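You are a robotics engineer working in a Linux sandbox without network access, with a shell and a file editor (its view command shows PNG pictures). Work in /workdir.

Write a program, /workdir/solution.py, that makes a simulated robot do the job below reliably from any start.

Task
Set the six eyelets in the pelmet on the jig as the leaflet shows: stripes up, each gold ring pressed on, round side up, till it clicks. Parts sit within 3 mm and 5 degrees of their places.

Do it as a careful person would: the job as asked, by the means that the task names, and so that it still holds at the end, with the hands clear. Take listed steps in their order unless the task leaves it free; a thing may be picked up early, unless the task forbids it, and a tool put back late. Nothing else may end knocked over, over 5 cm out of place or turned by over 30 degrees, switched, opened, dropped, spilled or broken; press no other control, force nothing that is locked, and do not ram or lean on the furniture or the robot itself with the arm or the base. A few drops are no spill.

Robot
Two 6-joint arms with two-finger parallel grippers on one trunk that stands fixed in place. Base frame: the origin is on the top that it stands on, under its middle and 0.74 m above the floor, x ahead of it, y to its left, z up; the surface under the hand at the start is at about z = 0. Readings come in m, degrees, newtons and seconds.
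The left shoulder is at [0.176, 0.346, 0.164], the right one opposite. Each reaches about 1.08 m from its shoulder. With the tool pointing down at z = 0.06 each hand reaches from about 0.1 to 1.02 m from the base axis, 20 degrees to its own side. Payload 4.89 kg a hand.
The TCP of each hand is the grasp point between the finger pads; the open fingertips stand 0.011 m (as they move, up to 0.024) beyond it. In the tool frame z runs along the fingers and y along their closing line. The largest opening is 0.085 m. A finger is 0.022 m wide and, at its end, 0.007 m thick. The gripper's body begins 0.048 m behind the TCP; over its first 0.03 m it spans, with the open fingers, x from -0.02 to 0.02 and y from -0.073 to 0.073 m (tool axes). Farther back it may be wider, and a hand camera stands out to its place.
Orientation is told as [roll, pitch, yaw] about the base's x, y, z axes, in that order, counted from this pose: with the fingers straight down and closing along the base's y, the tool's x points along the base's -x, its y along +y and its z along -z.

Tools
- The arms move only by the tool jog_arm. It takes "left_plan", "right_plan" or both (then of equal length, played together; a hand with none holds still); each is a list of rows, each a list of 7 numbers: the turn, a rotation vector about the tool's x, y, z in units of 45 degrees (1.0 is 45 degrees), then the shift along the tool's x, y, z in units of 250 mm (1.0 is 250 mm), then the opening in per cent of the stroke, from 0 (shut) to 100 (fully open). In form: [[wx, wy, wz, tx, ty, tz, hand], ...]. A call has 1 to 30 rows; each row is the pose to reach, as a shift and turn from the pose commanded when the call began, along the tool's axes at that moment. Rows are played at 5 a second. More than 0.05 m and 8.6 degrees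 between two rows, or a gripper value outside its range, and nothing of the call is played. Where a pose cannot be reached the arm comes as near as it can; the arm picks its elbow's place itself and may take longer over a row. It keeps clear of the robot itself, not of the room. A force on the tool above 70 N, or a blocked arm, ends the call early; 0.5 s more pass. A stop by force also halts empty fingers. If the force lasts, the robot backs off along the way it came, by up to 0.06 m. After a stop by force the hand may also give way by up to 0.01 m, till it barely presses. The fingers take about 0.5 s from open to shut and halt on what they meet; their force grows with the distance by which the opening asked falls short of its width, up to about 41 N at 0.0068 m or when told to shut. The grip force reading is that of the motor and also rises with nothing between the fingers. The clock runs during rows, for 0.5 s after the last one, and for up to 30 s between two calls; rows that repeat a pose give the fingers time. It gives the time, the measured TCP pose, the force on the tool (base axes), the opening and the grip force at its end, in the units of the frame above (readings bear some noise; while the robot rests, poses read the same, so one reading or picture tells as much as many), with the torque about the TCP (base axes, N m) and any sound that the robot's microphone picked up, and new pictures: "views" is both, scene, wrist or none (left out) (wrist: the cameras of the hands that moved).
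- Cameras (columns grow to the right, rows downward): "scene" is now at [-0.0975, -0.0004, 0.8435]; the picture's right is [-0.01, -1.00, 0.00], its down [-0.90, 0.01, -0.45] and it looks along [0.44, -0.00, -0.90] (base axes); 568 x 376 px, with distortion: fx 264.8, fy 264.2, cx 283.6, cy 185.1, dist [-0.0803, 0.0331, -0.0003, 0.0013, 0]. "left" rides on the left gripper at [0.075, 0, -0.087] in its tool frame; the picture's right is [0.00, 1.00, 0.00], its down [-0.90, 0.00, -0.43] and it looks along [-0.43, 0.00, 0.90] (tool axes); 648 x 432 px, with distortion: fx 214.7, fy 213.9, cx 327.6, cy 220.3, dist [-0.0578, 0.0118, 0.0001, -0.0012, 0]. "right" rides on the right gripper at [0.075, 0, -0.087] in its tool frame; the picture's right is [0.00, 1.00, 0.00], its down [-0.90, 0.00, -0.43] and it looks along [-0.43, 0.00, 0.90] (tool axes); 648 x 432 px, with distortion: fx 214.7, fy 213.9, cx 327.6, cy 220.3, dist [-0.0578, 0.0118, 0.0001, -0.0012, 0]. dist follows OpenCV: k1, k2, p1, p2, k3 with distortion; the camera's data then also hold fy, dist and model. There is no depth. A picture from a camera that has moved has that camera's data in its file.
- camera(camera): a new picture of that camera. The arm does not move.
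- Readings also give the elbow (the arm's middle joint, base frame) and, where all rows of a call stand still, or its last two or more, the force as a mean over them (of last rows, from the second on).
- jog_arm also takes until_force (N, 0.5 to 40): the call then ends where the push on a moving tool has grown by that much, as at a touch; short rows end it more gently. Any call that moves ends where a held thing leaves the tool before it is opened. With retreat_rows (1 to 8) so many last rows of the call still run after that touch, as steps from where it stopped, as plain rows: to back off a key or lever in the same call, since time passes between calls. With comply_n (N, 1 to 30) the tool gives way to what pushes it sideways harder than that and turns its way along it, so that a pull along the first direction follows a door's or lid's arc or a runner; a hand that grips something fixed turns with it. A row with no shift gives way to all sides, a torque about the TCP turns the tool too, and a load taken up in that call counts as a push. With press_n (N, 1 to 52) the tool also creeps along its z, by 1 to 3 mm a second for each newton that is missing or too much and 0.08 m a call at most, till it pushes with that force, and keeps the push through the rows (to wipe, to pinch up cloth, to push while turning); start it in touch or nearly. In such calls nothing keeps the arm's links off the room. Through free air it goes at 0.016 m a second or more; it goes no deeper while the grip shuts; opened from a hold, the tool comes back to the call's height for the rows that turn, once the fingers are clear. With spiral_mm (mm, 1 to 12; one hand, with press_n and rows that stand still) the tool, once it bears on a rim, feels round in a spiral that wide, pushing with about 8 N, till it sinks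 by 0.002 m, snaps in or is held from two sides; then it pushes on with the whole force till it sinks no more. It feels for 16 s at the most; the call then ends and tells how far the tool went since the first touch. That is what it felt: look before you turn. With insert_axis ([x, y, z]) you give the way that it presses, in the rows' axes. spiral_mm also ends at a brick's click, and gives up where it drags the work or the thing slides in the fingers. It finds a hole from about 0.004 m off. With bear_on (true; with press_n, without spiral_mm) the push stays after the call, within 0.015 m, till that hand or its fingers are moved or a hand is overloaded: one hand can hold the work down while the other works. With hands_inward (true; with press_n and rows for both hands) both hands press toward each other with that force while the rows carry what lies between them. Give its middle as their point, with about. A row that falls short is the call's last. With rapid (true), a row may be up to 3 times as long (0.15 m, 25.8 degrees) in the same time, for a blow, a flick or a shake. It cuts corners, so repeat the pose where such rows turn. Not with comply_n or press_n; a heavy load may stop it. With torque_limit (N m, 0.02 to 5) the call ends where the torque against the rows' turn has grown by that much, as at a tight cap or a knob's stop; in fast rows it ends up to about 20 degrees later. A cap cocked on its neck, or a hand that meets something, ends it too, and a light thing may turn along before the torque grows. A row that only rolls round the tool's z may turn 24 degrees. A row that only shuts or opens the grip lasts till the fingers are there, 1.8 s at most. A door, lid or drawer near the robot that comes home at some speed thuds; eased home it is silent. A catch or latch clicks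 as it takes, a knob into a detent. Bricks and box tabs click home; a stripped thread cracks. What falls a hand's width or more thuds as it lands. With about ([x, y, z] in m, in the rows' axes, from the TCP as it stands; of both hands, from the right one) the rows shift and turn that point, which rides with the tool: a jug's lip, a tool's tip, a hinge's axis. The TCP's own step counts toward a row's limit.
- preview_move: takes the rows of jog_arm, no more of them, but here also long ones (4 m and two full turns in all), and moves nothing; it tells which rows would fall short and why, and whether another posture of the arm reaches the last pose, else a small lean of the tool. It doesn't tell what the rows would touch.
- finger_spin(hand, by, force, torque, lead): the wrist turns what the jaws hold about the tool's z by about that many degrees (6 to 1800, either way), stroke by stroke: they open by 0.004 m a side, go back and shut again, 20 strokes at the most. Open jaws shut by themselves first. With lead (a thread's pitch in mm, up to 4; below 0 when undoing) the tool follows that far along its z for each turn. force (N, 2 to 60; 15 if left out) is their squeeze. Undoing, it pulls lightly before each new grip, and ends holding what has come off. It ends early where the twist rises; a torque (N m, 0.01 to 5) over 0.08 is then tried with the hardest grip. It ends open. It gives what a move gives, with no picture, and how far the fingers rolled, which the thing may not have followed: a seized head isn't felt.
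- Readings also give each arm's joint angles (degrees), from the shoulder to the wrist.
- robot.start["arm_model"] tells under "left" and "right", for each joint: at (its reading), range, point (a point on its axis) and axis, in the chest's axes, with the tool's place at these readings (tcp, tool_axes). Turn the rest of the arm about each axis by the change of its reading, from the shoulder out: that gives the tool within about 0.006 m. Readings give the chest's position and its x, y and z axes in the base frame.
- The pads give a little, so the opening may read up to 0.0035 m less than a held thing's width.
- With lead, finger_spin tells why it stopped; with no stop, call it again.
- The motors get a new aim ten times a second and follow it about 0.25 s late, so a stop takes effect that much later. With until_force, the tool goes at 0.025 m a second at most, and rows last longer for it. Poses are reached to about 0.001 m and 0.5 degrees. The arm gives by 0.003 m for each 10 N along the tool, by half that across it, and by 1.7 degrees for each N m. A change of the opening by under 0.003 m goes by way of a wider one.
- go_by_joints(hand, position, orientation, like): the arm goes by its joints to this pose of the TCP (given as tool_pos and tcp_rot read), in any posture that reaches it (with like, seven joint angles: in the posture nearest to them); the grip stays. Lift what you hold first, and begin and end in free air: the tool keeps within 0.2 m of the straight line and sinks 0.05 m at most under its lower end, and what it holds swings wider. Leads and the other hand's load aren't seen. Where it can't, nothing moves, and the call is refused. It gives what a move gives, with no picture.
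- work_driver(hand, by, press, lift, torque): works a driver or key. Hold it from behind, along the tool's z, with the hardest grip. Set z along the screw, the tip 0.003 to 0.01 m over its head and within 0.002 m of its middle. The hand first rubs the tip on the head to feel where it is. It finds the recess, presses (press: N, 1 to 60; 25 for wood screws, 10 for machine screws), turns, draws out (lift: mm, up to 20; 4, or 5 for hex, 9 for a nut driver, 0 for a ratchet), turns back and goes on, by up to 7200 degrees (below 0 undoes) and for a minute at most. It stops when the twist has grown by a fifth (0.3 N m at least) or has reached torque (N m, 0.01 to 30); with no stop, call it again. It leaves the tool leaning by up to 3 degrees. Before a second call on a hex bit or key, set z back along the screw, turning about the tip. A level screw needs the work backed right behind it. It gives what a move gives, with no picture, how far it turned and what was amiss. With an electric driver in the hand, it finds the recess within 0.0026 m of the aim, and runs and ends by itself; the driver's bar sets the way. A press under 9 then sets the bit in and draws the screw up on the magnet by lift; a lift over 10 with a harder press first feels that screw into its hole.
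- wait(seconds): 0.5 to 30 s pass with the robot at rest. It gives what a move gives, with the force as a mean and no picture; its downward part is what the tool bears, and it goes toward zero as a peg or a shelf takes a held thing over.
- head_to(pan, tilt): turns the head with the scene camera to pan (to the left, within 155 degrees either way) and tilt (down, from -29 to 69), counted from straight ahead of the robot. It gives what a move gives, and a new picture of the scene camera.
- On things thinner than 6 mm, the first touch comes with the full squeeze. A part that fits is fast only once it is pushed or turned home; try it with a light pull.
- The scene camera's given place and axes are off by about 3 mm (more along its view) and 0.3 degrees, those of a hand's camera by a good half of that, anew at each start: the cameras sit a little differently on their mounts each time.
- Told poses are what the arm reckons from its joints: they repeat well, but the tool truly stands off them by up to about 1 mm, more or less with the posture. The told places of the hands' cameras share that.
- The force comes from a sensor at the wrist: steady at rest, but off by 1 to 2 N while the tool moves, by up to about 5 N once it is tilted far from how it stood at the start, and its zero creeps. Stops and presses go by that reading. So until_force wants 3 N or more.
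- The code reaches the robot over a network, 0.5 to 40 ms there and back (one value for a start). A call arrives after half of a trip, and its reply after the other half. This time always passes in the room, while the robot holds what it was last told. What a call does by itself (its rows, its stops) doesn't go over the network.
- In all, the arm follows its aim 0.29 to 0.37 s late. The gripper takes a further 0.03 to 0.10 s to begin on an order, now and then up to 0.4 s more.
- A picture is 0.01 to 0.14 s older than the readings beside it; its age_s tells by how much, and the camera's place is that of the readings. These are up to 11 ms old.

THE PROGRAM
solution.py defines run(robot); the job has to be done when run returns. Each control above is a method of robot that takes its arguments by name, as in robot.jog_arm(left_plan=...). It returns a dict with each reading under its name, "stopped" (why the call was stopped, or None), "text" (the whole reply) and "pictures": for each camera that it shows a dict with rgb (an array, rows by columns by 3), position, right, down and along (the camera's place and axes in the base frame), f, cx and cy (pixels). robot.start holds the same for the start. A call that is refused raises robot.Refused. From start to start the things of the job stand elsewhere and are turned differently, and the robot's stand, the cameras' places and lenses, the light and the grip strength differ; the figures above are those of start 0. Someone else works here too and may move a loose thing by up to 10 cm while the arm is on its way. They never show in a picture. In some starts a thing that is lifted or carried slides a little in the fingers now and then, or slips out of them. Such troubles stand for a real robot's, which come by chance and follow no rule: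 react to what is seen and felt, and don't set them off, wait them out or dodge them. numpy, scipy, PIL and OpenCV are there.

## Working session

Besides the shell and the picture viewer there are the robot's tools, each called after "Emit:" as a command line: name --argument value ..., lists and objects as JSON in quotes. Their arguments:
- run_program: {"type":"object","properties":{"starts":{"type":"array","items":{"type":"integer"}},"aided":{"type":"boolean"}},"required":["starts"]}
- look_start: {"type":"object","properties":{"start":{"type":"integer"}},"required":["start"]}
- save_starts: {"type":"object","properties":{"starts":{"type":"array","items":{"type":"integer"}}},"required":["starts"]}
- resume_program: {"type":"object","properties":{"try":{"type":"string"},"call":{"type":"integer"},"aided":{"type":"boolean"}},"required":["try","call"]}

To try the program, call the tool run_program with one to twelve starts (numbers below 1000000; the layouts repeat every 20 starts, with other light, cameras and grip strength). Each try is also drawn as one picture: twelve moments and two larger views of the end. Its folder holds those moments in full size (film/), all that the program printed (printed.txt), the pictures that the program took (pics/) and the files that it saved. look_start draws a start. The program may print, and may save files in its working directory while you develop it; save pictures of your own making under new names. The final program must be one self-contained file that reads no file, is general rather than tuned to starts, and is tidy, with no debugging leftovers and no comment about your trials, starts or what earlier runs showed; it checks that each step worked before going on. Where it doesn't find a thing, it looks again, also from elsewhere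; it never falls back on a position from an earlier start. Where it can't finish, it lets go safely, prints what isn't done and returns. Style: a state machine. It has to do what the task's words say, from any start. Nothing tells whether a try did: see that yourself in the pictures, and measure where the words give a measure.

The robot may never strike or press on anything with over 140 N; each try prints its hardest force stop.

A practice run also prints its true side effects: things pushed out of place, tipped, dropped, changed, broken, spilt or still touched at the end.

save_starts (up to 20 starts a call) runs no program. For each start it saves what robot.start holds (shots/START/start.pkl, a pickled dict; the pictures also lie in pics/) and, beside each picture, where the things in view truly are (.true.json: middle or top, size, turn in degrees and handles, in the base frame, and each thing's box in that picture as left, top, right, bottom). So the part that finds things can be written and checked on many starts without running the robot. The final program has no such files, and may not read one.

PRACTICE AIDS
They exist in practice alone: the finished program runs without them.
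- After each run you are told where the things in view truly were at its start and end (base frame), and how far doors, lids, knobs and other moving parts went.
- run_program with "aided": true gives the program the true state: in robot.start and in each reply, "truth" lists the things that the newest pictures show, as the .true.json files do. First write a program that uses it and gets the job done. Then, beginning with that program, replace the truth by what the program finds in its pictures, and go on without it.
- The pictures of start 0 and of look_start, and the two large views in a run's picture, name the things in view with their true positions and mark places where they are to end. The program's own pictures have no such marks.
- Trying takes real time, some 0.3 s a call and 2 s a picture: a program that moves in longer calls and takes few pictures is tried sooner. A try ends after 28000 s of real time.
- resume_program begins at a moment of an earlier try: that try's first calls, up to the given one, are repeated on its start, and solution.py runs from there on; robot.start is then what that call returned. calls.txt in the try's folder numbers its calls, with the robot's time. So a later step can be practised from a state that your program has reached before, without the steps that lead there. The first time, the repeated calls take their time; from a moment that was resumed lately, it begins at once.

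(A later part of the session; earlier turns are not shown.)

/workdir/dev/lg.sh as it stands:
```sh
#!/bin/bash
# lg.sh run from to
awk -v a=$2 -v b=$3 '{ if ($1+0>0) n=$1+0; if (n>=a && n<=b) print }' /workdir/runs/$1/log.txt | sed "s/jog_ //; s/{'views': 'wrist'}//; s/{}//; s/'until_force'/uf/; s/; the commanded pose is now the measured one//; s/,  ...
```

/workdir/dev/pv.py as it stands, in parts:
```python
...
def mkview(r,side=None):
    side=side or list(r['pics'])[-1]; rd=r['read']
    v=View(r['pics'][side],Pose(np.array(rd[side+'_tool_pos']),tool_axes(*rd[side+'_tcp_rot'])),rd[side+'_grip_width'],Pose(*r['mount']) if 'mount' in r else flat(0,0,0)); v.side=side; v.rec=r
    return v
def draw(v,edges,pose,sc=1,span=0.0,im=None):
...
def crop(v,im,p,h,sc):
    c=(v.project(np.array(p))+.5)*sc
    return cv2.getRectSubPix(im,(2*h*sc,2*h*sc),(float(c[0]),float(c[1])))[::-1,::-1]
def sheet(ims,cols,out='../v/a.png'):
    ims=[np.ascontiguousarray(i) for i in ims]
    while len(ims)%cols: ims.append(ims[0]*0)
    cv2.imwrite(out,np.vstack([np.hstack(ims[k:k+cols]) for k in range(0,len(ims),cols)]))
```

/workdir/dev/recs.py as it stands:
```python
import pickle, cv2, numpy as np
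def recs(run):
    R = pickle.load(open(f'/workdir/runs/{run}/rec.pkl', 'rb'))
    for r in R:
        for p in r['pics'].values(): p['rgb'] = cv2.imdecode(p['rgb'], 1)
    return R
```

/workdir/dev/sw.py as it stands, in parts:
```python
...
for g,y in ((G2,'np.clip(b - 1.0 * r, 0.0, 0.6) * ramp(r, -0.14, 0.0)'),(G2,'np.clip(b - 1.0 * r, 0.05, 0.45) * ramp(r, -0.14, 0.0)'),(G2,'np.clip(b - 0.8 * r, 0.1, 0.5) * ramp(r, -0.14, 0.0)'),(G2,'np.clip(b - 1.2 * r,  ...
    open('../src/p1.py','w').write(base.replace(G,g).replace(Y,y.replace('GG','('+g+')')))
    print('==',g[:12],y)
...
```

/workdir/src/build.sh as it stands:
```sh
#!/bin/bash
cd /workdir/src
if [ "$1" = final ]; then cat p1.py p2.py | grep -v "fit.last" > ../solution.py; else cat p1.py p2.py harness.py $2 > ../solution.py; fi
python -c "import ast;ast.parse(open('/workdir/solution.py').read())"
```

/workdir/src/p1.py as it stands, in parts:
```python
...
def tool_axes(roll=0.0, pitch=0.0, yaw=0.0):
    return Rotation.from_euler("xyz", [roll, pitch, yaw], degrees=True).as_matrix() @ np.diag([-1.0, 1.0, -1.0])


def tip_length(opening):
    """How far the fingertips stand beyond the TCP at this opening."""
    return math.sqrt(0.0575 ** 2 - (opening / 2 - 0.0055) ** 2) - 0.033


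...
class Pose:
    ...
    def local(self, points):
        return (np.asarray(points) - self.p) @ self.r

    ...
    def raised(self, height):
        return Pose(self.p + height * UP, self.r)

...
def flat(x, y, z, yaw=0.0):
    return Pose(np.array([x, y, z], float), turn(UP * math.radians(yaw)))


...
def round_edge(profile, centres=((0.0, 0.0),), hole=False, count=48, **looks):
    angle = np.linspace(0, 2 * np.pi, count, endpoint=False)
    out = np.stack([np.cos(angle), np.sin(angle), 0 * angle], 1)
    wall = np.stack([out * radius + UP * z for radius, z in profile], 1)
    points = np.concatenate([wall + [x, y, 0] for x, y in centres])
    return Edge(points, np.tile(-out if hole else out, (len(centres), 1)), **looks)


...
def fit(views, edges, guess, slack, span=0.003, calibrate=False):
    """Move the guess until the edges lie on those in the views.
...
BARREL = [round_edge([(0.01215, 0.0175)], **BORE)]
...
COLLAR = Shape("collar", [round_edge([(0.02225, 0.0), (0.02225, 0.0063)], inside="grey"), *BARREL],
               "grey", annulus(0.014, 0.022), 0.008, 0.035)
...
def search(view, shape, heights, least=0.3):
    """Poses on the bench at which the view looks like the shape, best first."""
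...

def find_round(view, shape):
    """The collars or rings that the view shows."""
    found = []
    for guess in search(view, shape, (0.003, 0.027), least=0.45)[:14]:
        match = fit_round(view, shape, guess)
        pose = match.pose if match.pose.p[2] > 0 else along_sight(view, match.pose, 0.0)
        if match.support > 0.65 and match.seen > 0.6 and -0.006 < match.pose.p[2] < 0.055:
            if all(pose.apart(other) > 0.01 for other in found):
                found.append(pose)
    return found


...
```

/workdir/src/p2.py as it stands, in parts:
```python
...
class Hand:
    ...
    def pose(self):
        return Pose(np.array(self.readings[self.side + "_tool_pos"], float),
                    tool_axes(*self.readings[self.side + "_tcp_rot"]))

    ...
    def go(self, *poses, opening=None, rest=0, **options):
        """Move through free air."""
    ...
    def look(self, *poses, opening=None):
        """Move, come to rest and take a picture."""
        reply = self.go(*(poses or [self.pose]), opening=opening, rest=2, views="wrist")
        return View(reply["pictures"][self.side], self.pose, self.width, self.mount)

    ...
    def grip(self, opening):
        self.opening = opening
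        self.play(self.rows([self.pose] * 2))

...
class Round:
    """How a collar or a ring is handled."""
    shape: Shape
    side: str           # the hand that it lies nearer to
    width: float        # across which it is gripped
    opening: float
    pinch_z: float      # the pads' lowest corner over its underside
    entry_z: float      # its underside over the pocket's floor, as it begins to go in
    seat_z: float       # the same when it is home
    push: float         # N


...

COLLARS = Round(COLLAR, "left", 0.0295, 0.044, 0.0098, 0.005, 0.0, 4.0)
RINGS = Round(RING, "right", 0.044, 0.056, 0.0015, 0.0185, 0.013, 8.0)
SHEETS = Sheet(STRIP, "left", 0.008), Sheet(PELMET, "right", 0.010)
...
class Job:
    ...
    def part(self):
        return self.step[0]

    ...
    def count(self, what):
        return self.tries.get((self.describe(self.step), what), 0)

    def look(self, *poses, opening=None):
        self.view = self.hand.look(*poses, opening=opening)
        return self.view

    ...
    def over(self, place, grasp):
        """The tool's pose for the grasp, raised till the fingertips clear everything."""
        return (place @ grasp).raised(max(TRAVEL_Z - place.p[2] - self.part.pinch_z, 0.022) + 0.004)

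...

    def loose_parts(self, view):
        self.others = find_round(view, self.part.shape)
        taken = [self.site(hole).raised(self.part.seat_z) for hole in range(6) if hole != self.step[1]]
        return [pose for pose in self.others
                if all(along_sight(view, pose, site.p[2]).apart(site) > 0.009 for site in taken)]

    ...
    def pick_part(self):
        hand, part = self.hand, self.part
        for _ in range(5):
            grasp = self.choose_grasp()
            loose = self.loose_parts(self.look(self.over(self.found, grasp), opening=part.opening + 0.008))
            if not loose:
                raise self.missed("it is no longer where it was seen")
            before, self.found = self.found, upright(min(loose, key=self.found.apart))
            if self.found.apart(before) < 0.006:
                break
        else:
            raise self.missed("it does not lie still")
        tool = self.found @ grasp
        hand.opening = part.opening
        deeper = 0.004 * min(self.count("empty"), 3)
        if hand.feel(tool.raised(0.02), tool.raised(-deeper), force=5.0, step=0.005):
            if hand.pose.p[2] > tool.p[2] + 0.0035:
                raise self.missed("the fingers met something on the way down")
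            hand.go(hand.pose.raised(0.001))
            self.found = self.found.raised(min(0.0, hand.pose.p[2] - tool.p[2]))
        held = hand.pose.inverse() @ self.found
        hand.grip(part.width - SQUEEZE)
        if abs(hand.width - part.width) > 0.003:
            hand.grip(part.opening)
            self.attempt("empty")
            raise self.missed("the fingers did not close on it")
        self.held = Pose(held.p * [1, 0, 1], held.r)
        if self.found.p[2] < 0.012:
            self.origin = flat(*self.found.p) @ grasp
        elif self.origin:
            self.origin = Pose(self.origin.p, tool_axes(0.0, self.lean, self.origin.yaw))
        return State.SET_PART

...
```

```bash
cd /workdir/dev && cat > gr.py <<'EOF'
import re,glob,sys,numpy as np
np.set_printoptions(suppress=True,precision=1,linewidth=200)
def P(l):
    m=re.search(r" [lr] (\[.*?\]) (\[.*?\]) w([\d.-]+) F(\[.*?\]) g([\d.-]+)",l); return [np.array(eval(g)) for g in m.groups()]
for kind in ('collar','ring'):
  for a in sys.argv[1:]:
    for f in sorted(glob.glob(f'/workdir/runs/{a}*/log.txt')):
        L=[l for l in open(f) if l[0].isdigit()]; o=[]; 
        for i,l in enumerate(L[:-2]):
            if f'pick_part:{kind}' in l and 'until_force' in l:
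                j=i+1
                if f'pick_part' not in L[j]: continue
                t=''
                if P(L[j])[4]<5 and 'pick_part' in L[j+1]: j+=1; t='T'
                a_,b=P(L[j-1]),P(L[j]); o.append(f"{(b[0][2]-a_[0][2])*1e3:.1f}/{b[3][2]-a_[3][2]:.0f}{t}"+('!' if any('left the tool' in x for x in L[j+1:j+5]) else '')); g=b[4]
        held=[float(x) for x in re.findall(rf"FEEL set_part:{kind}.*held \[.* ([\d.]+) *\]",open(f).read())]
        print(kind,f.split('/')[-2],'g%.0f'%g,' '.join(o),'held z %.1f'%np.median(held))
EOF
python gr.py 016 022; ./lg.sh 022_start27 33 34; python - <<'EOF'
from pv import *
R=recs('022_start27')
for i in (16,17,18,19,20):
    r=R[i]; print(r['n'],r['tag'],[ (t['centre'],t['tilt']) for t in r['truth'] if t['name']=='eyelet collar' and abs(t['centre'][1]-.31)<.04],[(f.p*1e3).round(1) for f in find_round(mkview(r),COLLAR) if abs(f.p[1]-.31)<.04])
EOF
```

```text
33 t72.5 pick_part:collar2  l [0.2031,0.3109,0.0782] [0.2,29.8,-37.9] w0.0523 F[-0.3,0.3,-0.2] g0.1  PIC17
34 t75.1 pick_part:collar2 {uf: 5.0} l [0.204,0.3097,0.0456] [0.2,29.9,-37.3] w0.0445 F[-0.7,0.2,0.3] g0.5 
SETBACK the fingers met something on the way down
31 find_part:collar2 [([0.2, 0.314, 0.014], 0)] [array([198.9, 312.6,   5. ])]
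33 pick_part:collar2 [([0.2, 0.314, 0.014], 0)] [array([199.4, 312.8,   5.1])]
37 check_pocket:collar2 [([0.226, 0.329, 0.014], 0)] []
38 find_part:collar2 [([0.226, 0.329, 0.014], 0)] [array([224.6, 327.6,   4.6])]
40 pick_part:collar2 [([0.226, 0.329, 0.014], 0)] [array([225.4, 327.6,   4.8])]Traceback (most recent call last):
  File "/workdir/dev/gr.py", line 14, in <module>
    if P(L[j])[4]<5 and 'pick_part' in L[j+1]: j+=1; t='T'
       ~^^^^^^
  File "/workdir/dev/gr.py", line 4, in P
    m=re.search(r" [lr] (\[.*?\]) (\[.*?\]) w([\d.-]+) F(\[.*?\]) g([\d.-]+)",l); return [np.array(eval(g)) for g in m.groups()]
                                                                                                                     ^^^^^^^^
AttributeError: 'NoneType' object has no attribute 'groups'
```

```bash
cd /workdir/dev && sed -i 's/w(\[\\d.-\]+) F/w(\\S+) F/; s/ g(\[\\d.-\]+)"/ g(\\S+)"/' gr.py && python gr.py 022 2>&1 | tail -22; grep -m3 "pick_part:collar" ../runs/016_start11/log.txt | cut -c1-250
```

```text
collar 022_start19 g26 0.0/0 0.1/0 -0.2/0 -0.2/0 0.0/0! 0.0/-0 held z 33.1
collar 022_start20 g24 2.6/8! 0.9/4! 0.1/1 0.9/3! 0.1/0 0.0/0 0.2/1 -0.1/0 0.0/0 held z 34.1
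collar 022_start21 g26 0.1/0 0.0/-0 0.1/0 0.1/0 -0.1/-0 0.3/1 held z 33.7
collar 022_start22 g36 0.2/1 0.0/-0 0.0/-0 0.1/0 0.0/0! 0.2/0 held z 33.3
collar 022_start23 g35 0.1/0 0.1/1 0.1/1 0.1/0 -0.1/0 0.1/-0 held z 33.6
collar 022_start24 g33 0.0/0 0.0/0 0.1/0 0.0/0 0.1/0 0.1/0 held z 34.2
collar 022_start25 g38 0.0/0 0.0/0 0.2/0 0.0/1 -0.1/0 -0.1/0 held z 33.2
collar 022_start26 g34 0.2/0 0.1/1 -0.1/0 0.0/0 -0.1/0 0.0/0 held z 33.8
collar 022_start27 g36 0.0/0 0.1/0 -0.1/0 0.0/0 0.0/1 0.1/1 held z 33.7
collar 022_start28 g30 0.2/0 -0.1/0 0.0/1 0.2/-0 0.0/0 -0.1/-0 held z 33.7
ring 022_start19 g25 0.0/0 0.0/0 0.3/0 0.0/0 0.0/-0 0.0/0T held z 26.0
ring 022_start20 g25 0.2/0 0.0/0 0.0/0 0.2/0 -0.3/0 0.1/0 held z 25.2
ring 022_start21 g25 -0.1/0 0.0/-0 -0.1/1 0.0/-0 -0.1/0T 0.0/0T held z 25.9
ring 022_start22 g37 -0.1/0 1.1/-0 0.1/0 0.0/-0 0.0/0 0.4/2 held z 26.1
ring 022_start23 g36 0.0/0 0.0/0 0.1/-1 0.1/0 0.0/0 0.1/1 held z 25.6
ring 022_start24 g34 -0.1/0 0.1/1 0.0/1 -0.1/-1 -0.5/0 -0.1/0 held z 25.2
ring 022_start25 g36 -0.1/0 0.9/-0 -0.1/0 0.0/0 -0.1/-0 0.1/-0 held z 26.1
ring 022_start26 g34 0.0/0 0.0/0 0.1/-0 -0.1/-0 0.0/0 0.1/0 held z 25.2
ring 022_start27 g36 -0.1/0 0.0/-0 0.1/1 0.0/-0 0.1/1 0.0/0T held z 26.4
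ring 022_start28 g30 0.0/0 0.2/0 0.0/-0 0.0/0 -0.1/0T -0.1/-0 held z 25.8
18 t48.7 pick_part:collar1 prev {} l [0.3411, 0.3394, 0.1096] [-0.3, 30.2, -0.1] w0.0605 F[0.4, 0.1, -1.3] 
19 t51.1 pick_part:collar1 jog_ {'views': 'wrist'} l [0.293, 0.3012, 0.0774] [0.1, 30.1, -27.3] w0.0524 F[0.4, 0.9, -0.3]  PIC12
20 t53.9 pick_part:collar1 jog_ {'until_force': 5.0} l [0.2939, 0.3022, 0.0403] [0.1, 30.2, -27.3] w0.0445 F[0.4, 0.9, -0.7] 
```

```bash
cd /workdir/dev && cat > t9.py <<'EOF'
from pv import *
import re
def P(l):
    m=re.search(r" [lr] (\[.*?\]) (\[.*?\]) w(\S+) F(\[.*?\])",l); return [np.array(eval(g)) for g in m.groups()]
ims=[]
for run in ('022_start20','022_start24'):
    R=recs(run); L={int(l.split()[0]):l for l in open(f'../runs/{run}/log.txt') if l[0].isdigit()}
    for i,r in enumerate(R):
        if r['tag'].startswith('pick_part:collar') and 'until_force' in L[r['n']+1]:
            p,o,w,F=P(L[r['n']+1]); p2=P(L[r['n']+2])[0]; tool=Pose(p,tool_axes(*o))
            C=min((np.array(t['centre']) for t in r['truth'] if t['name']=='eyelet collar'),key=lambda c:np.linalg.norm((c-p)[:2]))
            v=mkview(r); f=min(find_round(v,COLLAR),key=flat(*C).apart)
            corner=tool([-0.011,0,tip_length(.0295)])
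            print(run,r['n'],'true',C*1e3,'found',f.p*1e3,'tilt %.0f'%f.tilt,'corner rel',flat(*C[:2],0.005,o[2]).local(corner)*1e3,'rise',(p2-p)*1e3)
            if run.endswith('20') and r['n'] in (19,28,51,60):
                for k in (i,i+1):
                    v=mkview(R[k]); im=cv2.resize(np.clip(v.rgb[...,::-1]*1.4,0,255).astype(np.uint8),None,fx=2,fy=2); ims.append(crop(v,im,v.tool([0,0,.03]),100,2))
sheet(ims[:8],4)
EOF
python t9.py
```

```text
022_start20 19 true [272. 301.  14.] found [272.06 301.24   5.9 ] tilt 0 corner rel [ 2.47  0.38 10.94] rise [ 0.8 -0.6  2.6]
022_start20 28 true [269. 303.  14.] found [269.46 302.8    5.55] tilt 0 corner rel [ 3.23  0.17 10.53] rise [ 0.6 -0.1  0.9]
022_start20 37 true [200. 300.  14.] found [200.15 300.     5.78] tilt 0 corner rel [ 2.81  0.33 10.74] rise [ 0.1 -0.1  0.1]
022_start20 51 true [270. 306.  14.] found [270.32 306.38   5.85] tilt 0 corner rel [ 2.87  0.49 10.92] rise [0.7 0.  0.9]
022_start20 60 true [271. 312.  14.] found [271.32 311.78   5.71] tilt 0 corner rel [ 3.02 -0.24 10.12] rise [0.1 0.  0.1]
022_start20 74 true [270. 374.  14.] found [270.76 374.49   5.44] tilt 0 corner rel [3.   0.9  9.94] rise [0. 0. 0.]
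022_start20 88 true [198. 373.  14.] found [199.04 372.95   5.56] tilt 0 corner rel [ 3.33  0.27 11.04] rise [0.1 0.  0.2]
022_start20 104 true [197. 446.  14.] found [197.39 445.96   5.91] tilt 0 corner rel [ 2.84 -0.18 11.14] rise [ 0.   0.  -0.1]
022_start20 118 true [234. 385.  14.] found [234.22 384.76   6.49] tilt 0 corner rel [ 3.49  0.29 11.62] rise [ 0.1 -0.1  0. ]
022_start24 19 true [272. 312.  14.] found [272.1  312.48   5.47] tilt 0 corner rel [ 1.89  0.55 10.03] rise [ 0.  -0.1  0. ]
022_start24 33 true [200. 310.  14.] found [199.92 310.73   5.41] tilt 0 corner rel [ 2.39  0.99 10.03] rise [0. 0. 0.]
022_start24 47 true [270. 385.  14.] found [270.41 385.56   5.45] tilt 0 corner rel [ 3.03  0.89 10.34] rise [0.  0.  0.1]
022_start24 61 true [198. 383.  14.] found [198.18 383.82   5.07] tilt 0 corner rel [ 2.46  1.68 10.22] rise [0. 0. 0.]
022_start24 75 true [268. 458.  14.] found [268.74 458.75   4.6 ] tilt 0 corner rel [3.63 0.71 9.13] rise [0.1 0.  0.1]
022_start24 89 true [196. 456.  14.] found [196.81 457.22   4.69] tilt 0 corner rel [3.6  1.25 9.32] rise [ 0.1 -0.1  0.1]
```

View /workdir/v/a.png

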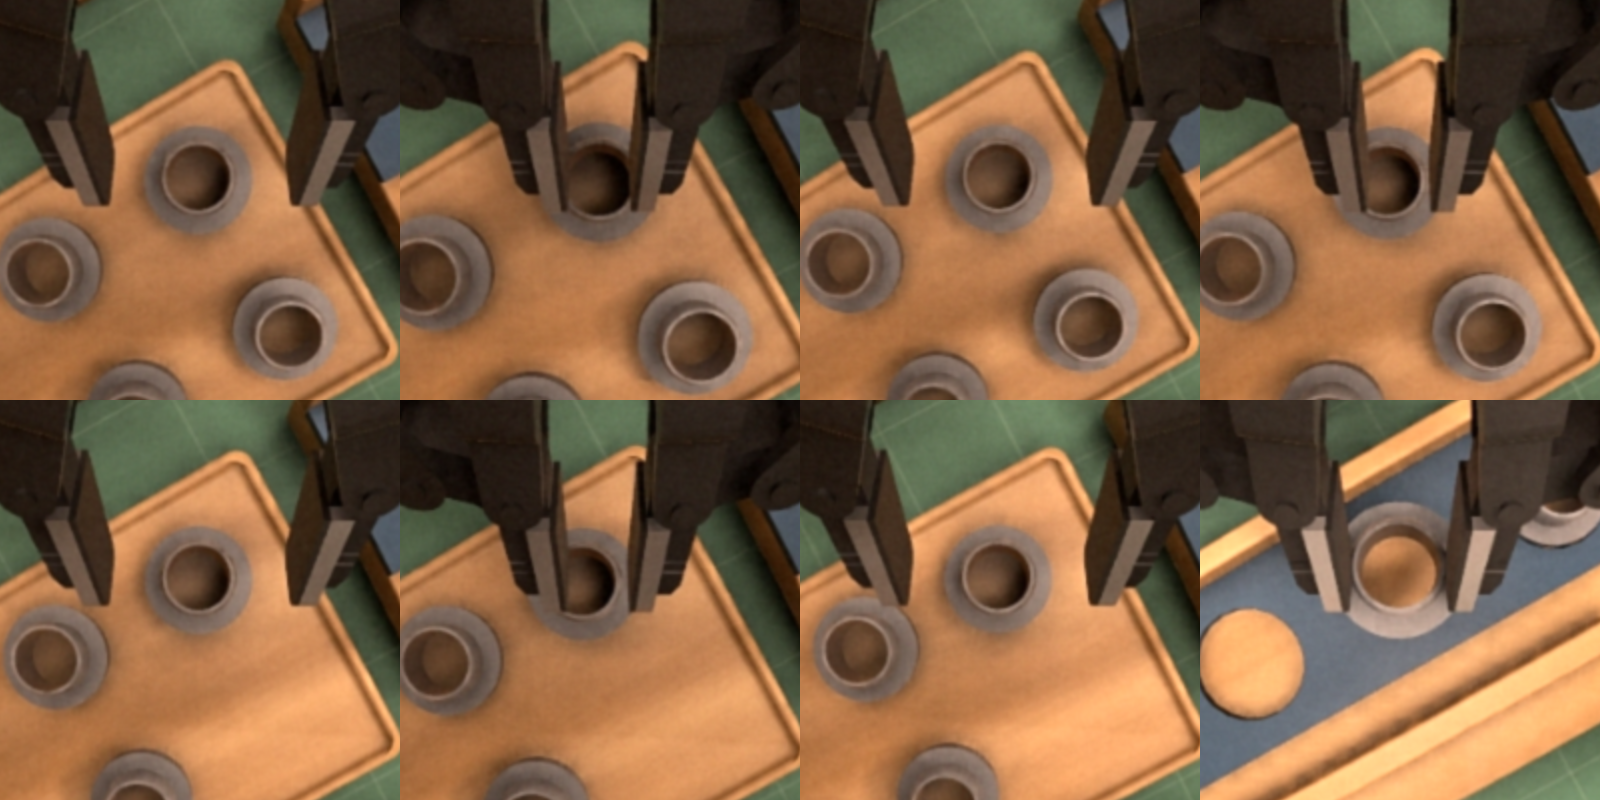

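```bash
cd /workdir && grep -h "pick_part:collar. jog_ {} " runs/017_start19/log.txt runs/021_start3/log.txt | head -3 | cut -c1-140; grep -h "pick_sheet.* jog_ {} " runs/017_start19/log.txt | tail -2 | cut -c1-140
python - <<'EOF'
s=open('src/p1.py').read()
def rep(a,b):
    global s
    assert s.count(a)==1,(s.count(a),a)
    s=s.replace(a,b)
rep('''def find_round(view, shape):
    """The collars or rings that the view shows."""''','''def find_round(view, shape, least=0.65):
    """The collars or rings that the view shows, with at least this support."""''')
rep("if match.support > 0.65 and match.seen > 0.6 and -0.006","if match.support > least and match.seen > 0.6 and -0.006")
open('src/p1.py','w').write(s)
s=open('src/p2.py').read()
rep('''    pinch_z: float      # the pads' lowest corner over its underside
''','''    pinch_z: float      # the pads' lowest corner over its underside
    probe: float        # so much deeper the open fingers feel for something to stand on
''')
rep('''"left", 0.0295, 0.044, 0.0098, 0.005''','''"left", 0.0295, 0.040, 0.0088, 0.004, 0.005''')
rep('''"right", 0.044, 0.056, 0.0015, 0.0185''','''"right", 0.044, 0.056, 0.0015, 0.0, 0.0185''')
rep("deeper = 0.004 * min(","deeper = part.probe + 0.004 * min(")
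rep("hand.go(hand.pose.raised(0.001))\n            self.found","hand.go(hand.pose.raised(0.0012))\n            self.found")
rep('''    def loose_parts(self, view):
        self.others = find_round(view, self.part.shape)''','''    def loose_parts(self, view, least=0.65):
        self.others = find_round(view, self.part.shape, least)''')
rep("self.look(self.over(self.found, grasp), opening=part.opening + 0.008))","self.look(self.over(self.found, grasp), opening=part.opening + 0.01), 0.5)")
rep('''        hand.grip(part.opening)
        self.held = None
        hand.go(hand.pose.raised(0.025))''','''        hand.grip(part.width + 0.012)
        self.held = None
        hand.go(hand.pose.raised(0.025))''')
open('src/p2.py','w').write(s)
EOF
src/build.sh dev
```

```text
21 t55.4 pick_part:collar1 jog_ {} l [0.2906, 0.3118, 0.042] [0.3, 30.1, -25.4] w0.03 F[0.6, -0.7, 0.5] g27.5 
31 t73.0 pick_part:collar1 jog_ {} l [0.218, 0.3098, 0.0412] [0.2, 30.0, -35.0] w0.0295 F[0.6, 0.2, -0.1] g27.8 
45 t96.1 pick_part:collar2 jog_ {} l [0.2899, 0.3866, 0.0408] [0.0, 29.9, -8.3] w0.0293 F[0.1, -0.9, 1.5] g28.1 
```

Emit:
run_program --starts '[20,23]' --aided true

```text
start 20: the program ran to its end; ended at 387 s after 237 calls; force stops 0; side effects: none; picture: runs/023_start20/film.png
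truly, at the start (base frame, m): buckram strip middle [0.414, 0.277, 0.025], turned -90.0 degrees; striped pelmet middle [0.409, -0.215, 0.026], turned -90.0 degrees; eyelet collar middle [0.197, 0.446, 0.014], turned -89.0 degrees; eyelet collar middle [0.198, 0.373, 0.014], turned -89.0 degrees; eyelet collar middle [0.2, 0.3, 0.014], turned -89.0 degrees; eyelet collar middle [0.269, 0.447, 0.014], turned -89.0 degrees; eyelet collar middle [0.27, 0.374, 0.014], turned -89.0 degrees; eyelet collar middle [0.272, 0.301, 0.014], turned -89.0 degrees; eyelet ring middle [0.204, -0.306, 0.009], turned -91.0 degrees; eyelet ring middle [0.203, -0.379, 0.009], turned -91.0 degrees; eyelet ring middle [0.203, -0.452, 0.009], turned -91.0 degrees; eyelet ring middle [0.276, -0.306, 0.009], turned -91.0 degrees; eyelet ring middle [0.275, -0.379, 0.009], turned -91.0 degrees; eyelet ring middle [0.275, -0.452, 0.009], turned -91.0 degrees; leaflet middle [0.595, 0.045, 0.133], turned -92.0 degrees; back ring tray middle [0.234, 0.374, 0.005], turned -89.0 degrees
truly, at the end (base frame, m): buckram strip middle [0.271, 0.01, 0.029], turned -90.0 degrees; striped pelmet middle [0.243, 0.01, 0.031], turned -90.0 degrees; eyelet collar middle [0.27, 0.185, 0.029], turned -130.0 degrees; eyelet collar middle [0.27, 0.046, 0.029], turned -101.0 degrees; eyelet collar middle [0.27, -0.095, 0.029], turned -78.0 degrees; eyelet collar middle [0.27, 0.115, 0.029], turned -126.0 degrees; eyelet collar middle [0.269, -0.025, 0.029], turned -104.0 degrees; eyelet collar middle [0.27, -0.165, 0.029], turned -87.0 degrees; eyelet ring middle [0.269, -0.025, 0.037], turned -78.0 degrees; eyelet ring middle [0.27, -0.165, 0.037], turned -48.0 degrees; eyelet ring middle [0.27, 0.185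, 0.037], turned -85.0 degrees; eyelet ring middle [0.27, -0.095, 0.037], turned -52.0 degrees; buckram rest middle [0.414, 0.277, 0.012], turned -90.0 degrees; front ring tray middle [0.239, -0.379, 0.005], turned -91.0 degrees; back ring tray middle [0.234, 0.374, 0.005], turned -89.0 degrees; pelmet rest middle [0.41, -0.215, 0.012], turned -90.0 degrees
END t 387.2 calls 237 finished True {}

start 23: the program ran to its end; ended at 437 s after 270 calls; force stops 0; side effects: none; picture: runs/023_start23/film.png
truly, at the start (base frame, m): buckram strip middle [0.41, 0.235, 0.025], turned -90.0 degrees; striped pelmet middle [0.419, -0.259, 0.026], turned -92.0 degrees; eyelet collar middle [0.211, 0.458, 0.014], turned -89.0 degrees; eyelet collar middle [0.213, 0.385, 0.014], turned -89.0 degrees; eyelet collar middle [0.214, 0.312, 0.014], turned -89.0 degrees; eyelet collar middle [0.283, 0.459, 0.014], turned -89.0 degrees; eyelet collar middle [0.285, 0.386, 0.014], turned -89.0 degrees; eyelet collar middle [0.286, 0.313, 0.014], turned -89.0 degrees; eyelet ring middle [0.213, -0.304, 0.009], turned -93.0 degrees; eyelet ring middle [0.209, -0.377, 0.009], turned -93.0 degrees; eyelet ring middle [0.204, -0.45, 0.009], turned -93.0 degrees; eyelet ring middle [0.284, -0.308, 0.009], turned -93.0 degrees; eyelet ring middle [0.28, -0.381, 0.009], turned -93.0 degrees; eyelet ring middle [0.276, -0.454, 0.009], turned -93.0 degrees; leaflet middle [0.534, -0.84, 0.303], turned -90.0 degrees; spool pin middle [0.21, -0.69, 0.051], turned -90.0 degrees
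truly, at the end (base frame, m): buckram strip middle [0.271, 0.011, 0.029], turned -90.0 degrees; striped pelmet middle [0.244, 0.011, 0.031], turned -90.0 degrees; eyelet collar middle [0.27, 0.185, 0.029], turned -134.0 degrees; eyelet collar middle [0.27, 0.045, 0.029], turned -104.0 degrees; eyelet collar middle [0.271, -0.095, 0.029], turned -83.0 degrees; eyelet collar middle [0.27, 0.115, 0.029], turned -130.0 degrees; eyelet collar middle [0.271, -0.025, 0.029], turned -110.0 degrees; eyelet collar middle [0.271, -0.165, 0.029], turned -105.0 degrees; eyelet ring middle [0.27, 0.185, 0.037], turned -99.0 degrees; eyelet ring middle [0.271, -0.025, 0.037], turned -80.0 degrees; eyelet ring middle [0.271, -0.165, 0.037], turned -51.0 degrees; eyelet ring middle [0.27, 0.115, 0.037], turned -89.0 degrees; eyelet ring middle [0.27, 0.045, 0.037], turned -73.0 degrees; eyelet ring middle [0.271, -0.095, 0.037], turned -52.0 degrees; pelmet rest middle [0.42, -0.259, 0.012], turned -92.0 degrees; back ring tray middle [0.249, 0.386, 0.005], turned -89.0 degrees
call 48 collar 1: it does not go in
END t 437.1 calls 270 finished True {('collar 1', 'fetch'): 2}
```

```bash
cd /workdir/dev && python gr.py 023; grep -h "pick_part:collar. jog_ {} \|pick_part:collar. jog_ {'until\|FEEL set_part:collar" ../runs/023_start20/log.txt | sed "s/jog_ //; s/, /,/g" | cut -c1-120 | head -12
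```

```text
collar 023_start20 g25 0.9/3 0.3/1T 1.2/2 0.6/3T 1.8/5 1.3/6 held z 31.2
collar 023_start23 g35 1.1/7T 0.3/1T 0.3/2T 0.4/1T 1.9/8 0.3/1T 0.7/3T held z 31.9
ring 023_start20 g25 0.1/0 -0.1/0 0.0/-0 0.1/0 0.0/-0T 0.1/3 held z 25.3
ring 023_start23 g34 0.0/-0 -0.1/0 0.1/0 0.0/-0 0.1/1 0.0/-0 held z 25.6
20 t52.7 pick_part:collar1 {'until_force': 5.0} l [0.2767,0.2984,0.0372] [0.0,29.8,-29.8] w0.0404 F[0.6,-0.4,0.9] g0.0 
21 t54.2 pick_part:collar1 {} l [0.2773,0.2981,0.0381] [0.0,29.8,-29.8] w0.03 F[1.2,-1.5,3.6] g24.3 
   FEEL set_part:collar1 [ 0.5 -0.  -0.3] held [-11.7   0.2  31.4] click False
34 t76.8 pick_part:collar2 {'until_force': 5.0} l [0.2039,0.2968,0.0372] [-0.2,30.0,-40.3] w0.04 F[1.1,-0.3,0.9] g0.0 
35 t77.7 pick_part:collar2 {} l [0.2039,0.2967,0.0382] [-0.2,30.0,-40.3] w0.04 F[1.1,-0.1,0.5] g0.0 
36 t78.9 pick_part:collar2 {} l [0.204,0.2965,0.0385] [-0.1,30.0,-40.3] w0.0292 F[1.7,-0.6,1.4] g23.3 
   FEEL set_part:collar2 [ 0.4 -0.4 -0.5] held [-12.6   0.4  30.9] click False
49 t99.2 pick_part:collar3 {'until_force': 5.0} l [0.276,0.3736,0.0371] [-0.2,30.3,-12.1] w0.0404 F[1.8,1.0,2.7] g0.1 
50 t100.5 pick_part:collar3 {} l [0.2767,0.3732,0.0383] [0.2,30.0,-11.9] w0.0288 F[1.1,-1.0,5.2] g24.3 
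   FEEL set_part:collar3 [-0.2 -0.4 -0. ] held [-12.    0.1  31.3] click False
63 t121.2 pick_part:collar4 {'until_force': 5.0} l [0.2026,0.3717,0.0373] [-0.1,29.7,-18.7] w0.0404 F[2.1,0.4,1.0] g0.4 
64 t122.1 pick_part:collar4 {} l [0.2027,0.3715,0.0383] [0.0,29.7,-18.7] w0.0404 F[1.4,0.0,0.4] g0.0 
```

```bash
cd /workdir && dev/lg.sh 023_start23 19 50 | grep -v "prev\|set_part:collar1  l.*g[0-9.]* $" | cut -c1-150; cd dev; python - <<'EOF'
from pv import *
R=recs('023_start23'); ims=[]
for r in R:
    if 19<=r['n']<=50:
        print(r['n'],[(t['centre'],t['tilt']) for t in r['truth'] if t['name']=='eyelet collar' and t['centre'][1]<.2])
        v=mkview(r); im=cv2.resize(np.clip(v.rgb[...,::-1]*1.2,0,255).astype(np.uint8),None,fx=3,fy=3); ims.append(crop(v,im,v.tool([-0.01,0,.03]),65,3))
sheet(ims[:4],4)
EOF
```

```text
19 t49.4 pick_part:collar1  l [0.29,0.312,0.0783] [-0.2,30.2,-25.6] w0.0505 F[2.4,1.9,-2.4] g0.0  PIC12
20 t52.5 pick_part:collar1 {uf: 5.0} l [0.2909,0.3117,0.0374] [-0.3,30.2,-25.6] w0.0422 F[2.3,1.5,-0.2] g5.0 
21 t53.4 pick_part:collar1  l [0.2909,0.3119,0.0381] [-0.2,30.2,-25.6] w0.0422 F[2.2,1.8,-2.5] g4.4 
22 t55.0 pick_part:collar1  l [0.2912,0.3118,0.0392] [0.1,30.2,-25.4] w0.0296 F[1.2,1.9,4.3] g35.0 
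23 t58.9 set_part:collar1  l [0.2756,-0.1666,0.0818] [-0.1,29.8,-29.6] w0.0289 F[2.0,2.1,-2.4] g32.0  PIC13
27 t62.7 set_part:collar1 {uf: 4.0} l [0.2748,-0.1677,0.0604] [0.0,29.9,-29.6] w0.0293 F[2.2,1.3,-2.2] g33.5 
   FEEL set_part:collar1 [ 0.2 -0.1  8.4] held [-11.2   0.6  29.9] click False
28 t64.0 set_part:collar1  l [0.2745,-0.1685,0.0672] [0.2,30.0,-29.5] w0.0293 F[2.2,1.4,-2.5] g33.5  PIC14
32 t67.7 set_part:collar1 {uf: 4.0} l [0.2755,-0.1679,0.0585] [1.0,30.1,-29.3] w0.0293 F[2.7,5.4,-1.7] g33.1 
   FEEL set_part:collar1 [ 1.4  0.6 11.7] held [-8.7  1.2 25.4] click False
33 t68.9 set_part:collar1  l [0.2748,-0.1686,0.0649] [0.1,29.6,-29.7] w0.0293 F[1.8,1.5,-2.5] g32.9  PIC15
37 t72.6 set_part:collar1 {uf: 4.0} l [0.2749,-0.1679,0.0592] [-0.2,29.7,-30.1] w0.0289 F[4.2,3.4,1.3] g33.2 
   FEEL set_part:collar1 [ 0.   0.5 13.4] held [-7.5  1.1 24.8] click False
38 t73.9 set_part:collar1  l [0.2729,-0.1693,0.0641] [0.3,29.8,-29.9] w0.0289 F[1.9,1.6,-2.6] g32.7  PIC16
42 t77.5 set_part:collar1 {uf: 4.0} l [0.2737,-0.1679,0.0589] [-0.6,30.1,-30.1] w0.0289 F[1.6,1.3,0.8] g33.0 
   FEEL set_part:collar1 [-0.1  0.6 13.5] held [-8.3  2.  23.9] click False
43 t78.8 set_part:collar1  l [0.2734,-0.1677,0.0641] [0.0,29.6,-29.8] w0.0289 F[2.0,1.6,-2.6] g33.0  PIC17
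47 t82.5 set_part:collar1 {uf: 4.0} l [0.2751,-0.1682,0.0592] [-0.7,29.9,-30.6] w0.0289 F[1.9,1.8,0.4] g33.1 
   FEEL set_part:collar1 [ 0.8 -0.8 12.8] held [-8.8  0.7 24.8] click False
48 t83.7 set_part:collar1  l [0.2737,-0.1685,0.0648] [-0.2,29.9,-29.8] w0.0289 F[1.8,1.7,-2.5] g33.2  PIC18
SETBACK it does not go in
49 t87.2 recover:collar1  l [0.291,0.312,0.0853] [0.1,30.0,-25.6] w0.0289 F[2.2,1.6,-2.4] g32.6 
50 t91.0 recover:collar1 {uf: 4.0} l [0.2924,0.3123,0.0431] [0.1,29.9,-25.4] w0.0289 F[1.6,1.6,-2.7] g32.7 
   FEEL recover:collar1 [ 17.9 480.   -3.3] held [-8.6  1.  24.9] click False
19 []
23 [([0.273, -0.165, 0.05], 1)]
28 [([0.272, -0.167, 0.041], 7)]
33 [([0.272, -0.167, 0.038], 7)]
38 [([0.27, -0.168, 0.038], 10)]
43 [([0.271, -0.166, 0.038], 10)]
48 [([0.271, -0.167, 0.039], 10)]
```

View /workdir/v/a.png

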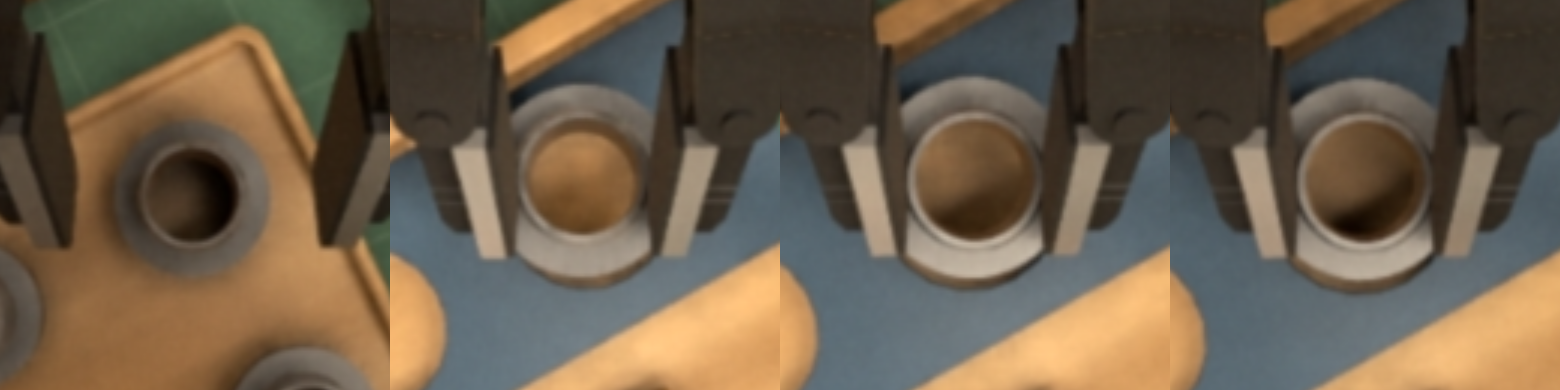

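```bash
cd /workdir/dev; cat ev2.py | head -40; python - <<'EOF'
from pv import *
R=recs('023_start23'); r=R[13]; v=mkview(r)
T=[t for t in r['truth'] if t['name']=='eyelet collar' and t['centre'][1]<.2][0]; print(T, v.tool.p, r['pics']['left'].get('age_s'))
guess=v.tool@Pose(np.array([-.0122,0,.0322]),tool_axes(0,30,0).T)
print(guess.p*1e3)
ims=[]
for edges in (COLLAR.edges[:1],COLLAR.edges):
  for sunk in (0,.004,.008):
    m=fit([v],edges,guess.raised(-sunk),(0.004,0.004,0.003,0.3,0.3,0.01),0.005); print(len(edges),sunk,m.pose.p*1e3,round(m.support,2),round(m.seen,2))
    if sunk!=.004: ims.append(crop(v,draw(v,COLLAR.edges,m.pose,4),m.pose.p,48,4))
sheet(ims,4)
EOF
```

```text
# held and seated parts
from pv import *
import sys, glob, os
from multiprocessing import Pool
cv2.setNumThreads(1)
def one(run):
    out=[]
    for i,r in enumerate(recs(run)):
        tag=r['tag']
        if not tag.startswith(('set_part','check_barrel','check_pocket')) or not r['truth']: continue
        shape=COLLAR if 'collar' in tag else RING
        v=mkview(r)
        T=[np.array([*t['centre'][:2],t['centre'][2]-(.00925 if shape is COLLAR else .004)]) for t in r['truth'] if t['name']=='eyelet '+shape.name]
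        if tag.startswith('set'):
            T=[p for p in T if np.linalg.norm(p-v.tool.p)<.05]
            if not T: continue
            m=fit([v],COLLAR.edges[:1] if shape is COLLAR else RING.edges,flat(*(T[0]+[.001,-.001,.001])),(0.004,0.004,0.003,0.3,0.3,0.01),0.005)
            out.append((shape.name+' held',run,i,(m.pose.p-T[0])*1e3,m.support))
        else:
            site=Pose(*r['jig'][v.side])([0,HOLE_Y[int(tag[-1])-1],0])
            T=[p for p in T if np.linalg.norm((p-site)[:2])<.003]
            if shape is RING: m=fit([v],RING.edges,flat(*site).raised(.013),(0.003,0.003,0.003,.1,.1,.01),.004)
            else: m=fit([v],COLLAR.edges,flat(*site),(0.003,0.003,0.003,8,8,.01),.004)
            out.append((shape.name+(' seated' if T else ' empty'),run,i,(m.pose.p-site)*1e3,m.support))
    return out
if __name__=='__main__':
    runs=[os.path.basename(os.path.dirname(f)) for a in sys.argv[1:] for f in sorted(glob.glob(f'/workdir/runs/{a}*/rec.pkl'))]
    O=sum(Pool(2).map(one,runs,1),[])
    for k in sorted({o[0] for o in O}):
        S=[o for o in O if o[0]==k]; E=np.array([o[3] for o in S]); s=np.array([o[4] for o in S])
        print(k,len(S),'mean',E.mean(0),'sd',E.std(0),'min',E.min(0),'max',E.max(0),'support %.2f %.2f %.2f'%(s.min(),s.mean(),s.max()))
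{'name': 'eyelet collar', 'centre': [0.273, -0.165, 0.05], 'size': [0.044, 0.044, 0.018], 'yaw': -104.0, 'tilt': 1, 'foot_top_z': [0.04, 0.06]} [ 0.28 -0.17  0.08] 0.02
[ 270.86 -163.97   47.79]
1 0 [ 271.49 -163.65   50.22] 0.95 0.46
1 0.004 [ 271.59 -163.79   49.26] 0.86 0.46
1 0.008 [ 272.21 -163.96   46.9 ] 0.5 0.46
2 0 [ 272.93 -164.42   44.8 ] 0.75 0.64
2 0.004 [ 273.02 -164.44   44.33] 0.77 0.64
2 0.008 [ 273.13 -164.47   43.76] 0.79 0.65
```

View /workdir/v/a.png

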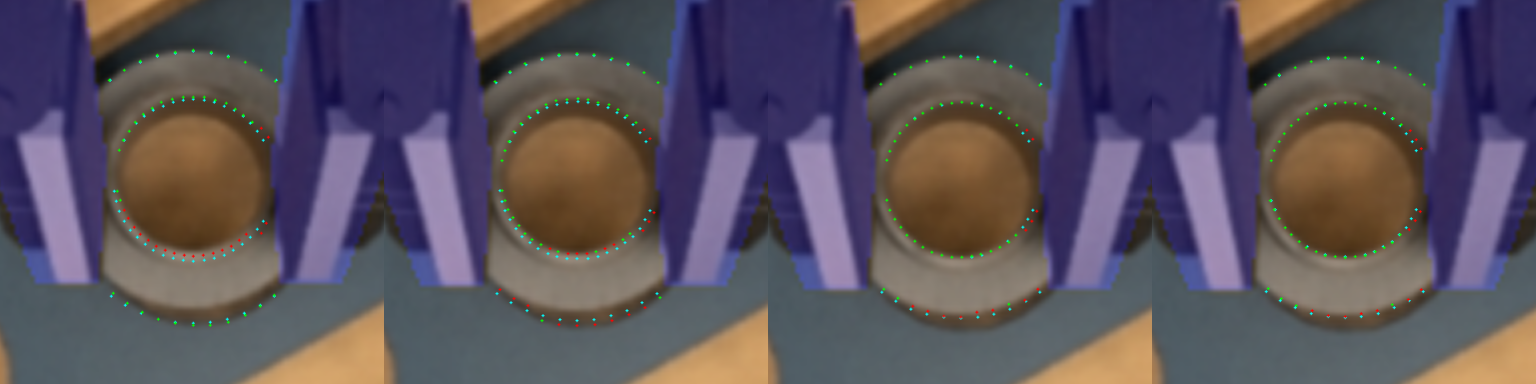

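```bash
cd /workdir/dev; cat > ev5.py <<'EOF'
from pv import *
import sys, glob, os
from multiprocessing import Pool
cv2.setNumThreads(1)
W=[(0.02225, 0.0), (0.02225, 0.0063)]
A=round_edge(W, inside="grey"); B=round_edge(W, inside="grey", outside="any"); C=round_edge(W, inside="any", outside="any",signal="light")
V={'cur':[A],'cur+bore':[A,*BARREL],'any':[B],'any+bore':[B,*BARREL],'light+bore':[C,*BARREL],'both+bore':[A,B,*BARREL]}
def one(run):
    out=[]
    for i,r in enumerate(recs(run)):
        if not r['tag'].startswith('set_part:collar') or not r['truth'] or r['read']['left_grip_width']<.027: continue
        v=mkview(r)
        T=[np.array([*t['centre'][:2],t['centre'][2]-.00925]) for t in r['truth'] if t['name']=='eyelet collar' and t['tilt']<3]
        T=[p for p in T if np.linalg.norm(p-v.tool.p)<.05]
        if not T: continue
        for slid in (0,.006):
            g=flat(*(T[0]+[.0005,-.0005,slid]))
            for k,E in V.items():
                m=max((fit([v],E,g.raised(-s),(0.004,0.004,0.003,0.3,0.3,0.01),0.005) for s in (0,.004,.008)),key=lambda m:m.support)
                out.append((k,slid,run,i,(m.pose.p-T[0])*1e3,m.support))
    return out
runs=[os.path.basename(os.path.dirname(f)) for a in sys.argv[1:] for f in sorted(glob.glob(f'/workdir/runs/{a}*/rec.pkl'))]
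O=sum(Pool(2).map(one,runs,1),[])
for slid in (0,.006):
  for k in V:
    S=[o for o in O if o[0]==k and o[1]==slid]; E=np.array([o[4] for o in S]); s=np.array([o[5] for o in S])
    print(slid,k,len(S),'mean',E.mean(0),'sd',E.std(0),'max',abs(E).max(0),'n>2.5z',(abs(E[:,2])>2.5).sum(),'support %.2f %.2f'%(s.min(),s.mean()))
EOF
python ev5.py 016 022 023
```

```text
0 cur 132 mean [ 0.45 -0.02 -0.04] sd [0.57 0.73 0.57] max [1.72 1.73 1.59] n>2.5z 0 support 0.55 0.99
0 cur+bore 132 mean [0.44 0.03 0.43] sd [0.57 0.73 0.59] max [1.81 1.57 2.53] n>2.5z 1 support 0.47 0.77
0 any 132 mean [ 0.44 -0.03 -0.01] sd [0.57 0.73 0.55] max [1.72 1.76 1.59] n>2.5z 0 support 0.87 0.99
0 any+bore 132 mean [0.44 0.03 0.46] sd [0.57 0.73 0.55] max [1.77 1.58 2.23] n>2.5z 0 support 0.48 0.77
0 light+bore 132 mean [ 0.44 -0.02  0.78] sd [0.57 0.73 0.88] max [1.81 1.64 4.68] n>2.5z 7 support 0.46 0.74
0 both+bore 132 mean [0.45 0.03 0.26] sd [0.57 0.73 0.52] max [1.78 1.65 1.65] n>2.5z 0 support 0.61 0.82
0.006 cur 132 mean [0.37 0.   0.67] sd [0.59 0.74 0.94] max [1.65 1.73 9.17] n>2.5z 1 support 0.90 0.99
0.006 cur+bore 132 mean [0.36 0.01 1.23] sd [0.57 0.74 0.92] max [1.7  1.6  5.75] n>2.5z 8 support 0.48 0.77
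0.006 any 132 mean [ 0.38 -0.01  0.65] sd [0.57 0.74 0.54] max [1.65 1.74 1.92] n>2.5z 0 support 0.91 0.99
0.006 any+bore 132 mean [0.37 0.01 1.11] sd [0.57 0.73 0.87] max [1.7  1.6  5.73] n>2.5z 5 support 0.46 0.78
0.006 light+bore 132 mean [ 0.34 -0.05  1.59] sd [0.57 0.73 1.12] max [1.71 1.66 6.47] n>2.5z 16 support 0.47 0.75
0.006 both+bore 132 mean [0.41 0.03 0.6 ] sd [0.57 0.74 0.51] max [1.75 1.66 1.99] n>2.5z 0 support 0.61 0.83
```

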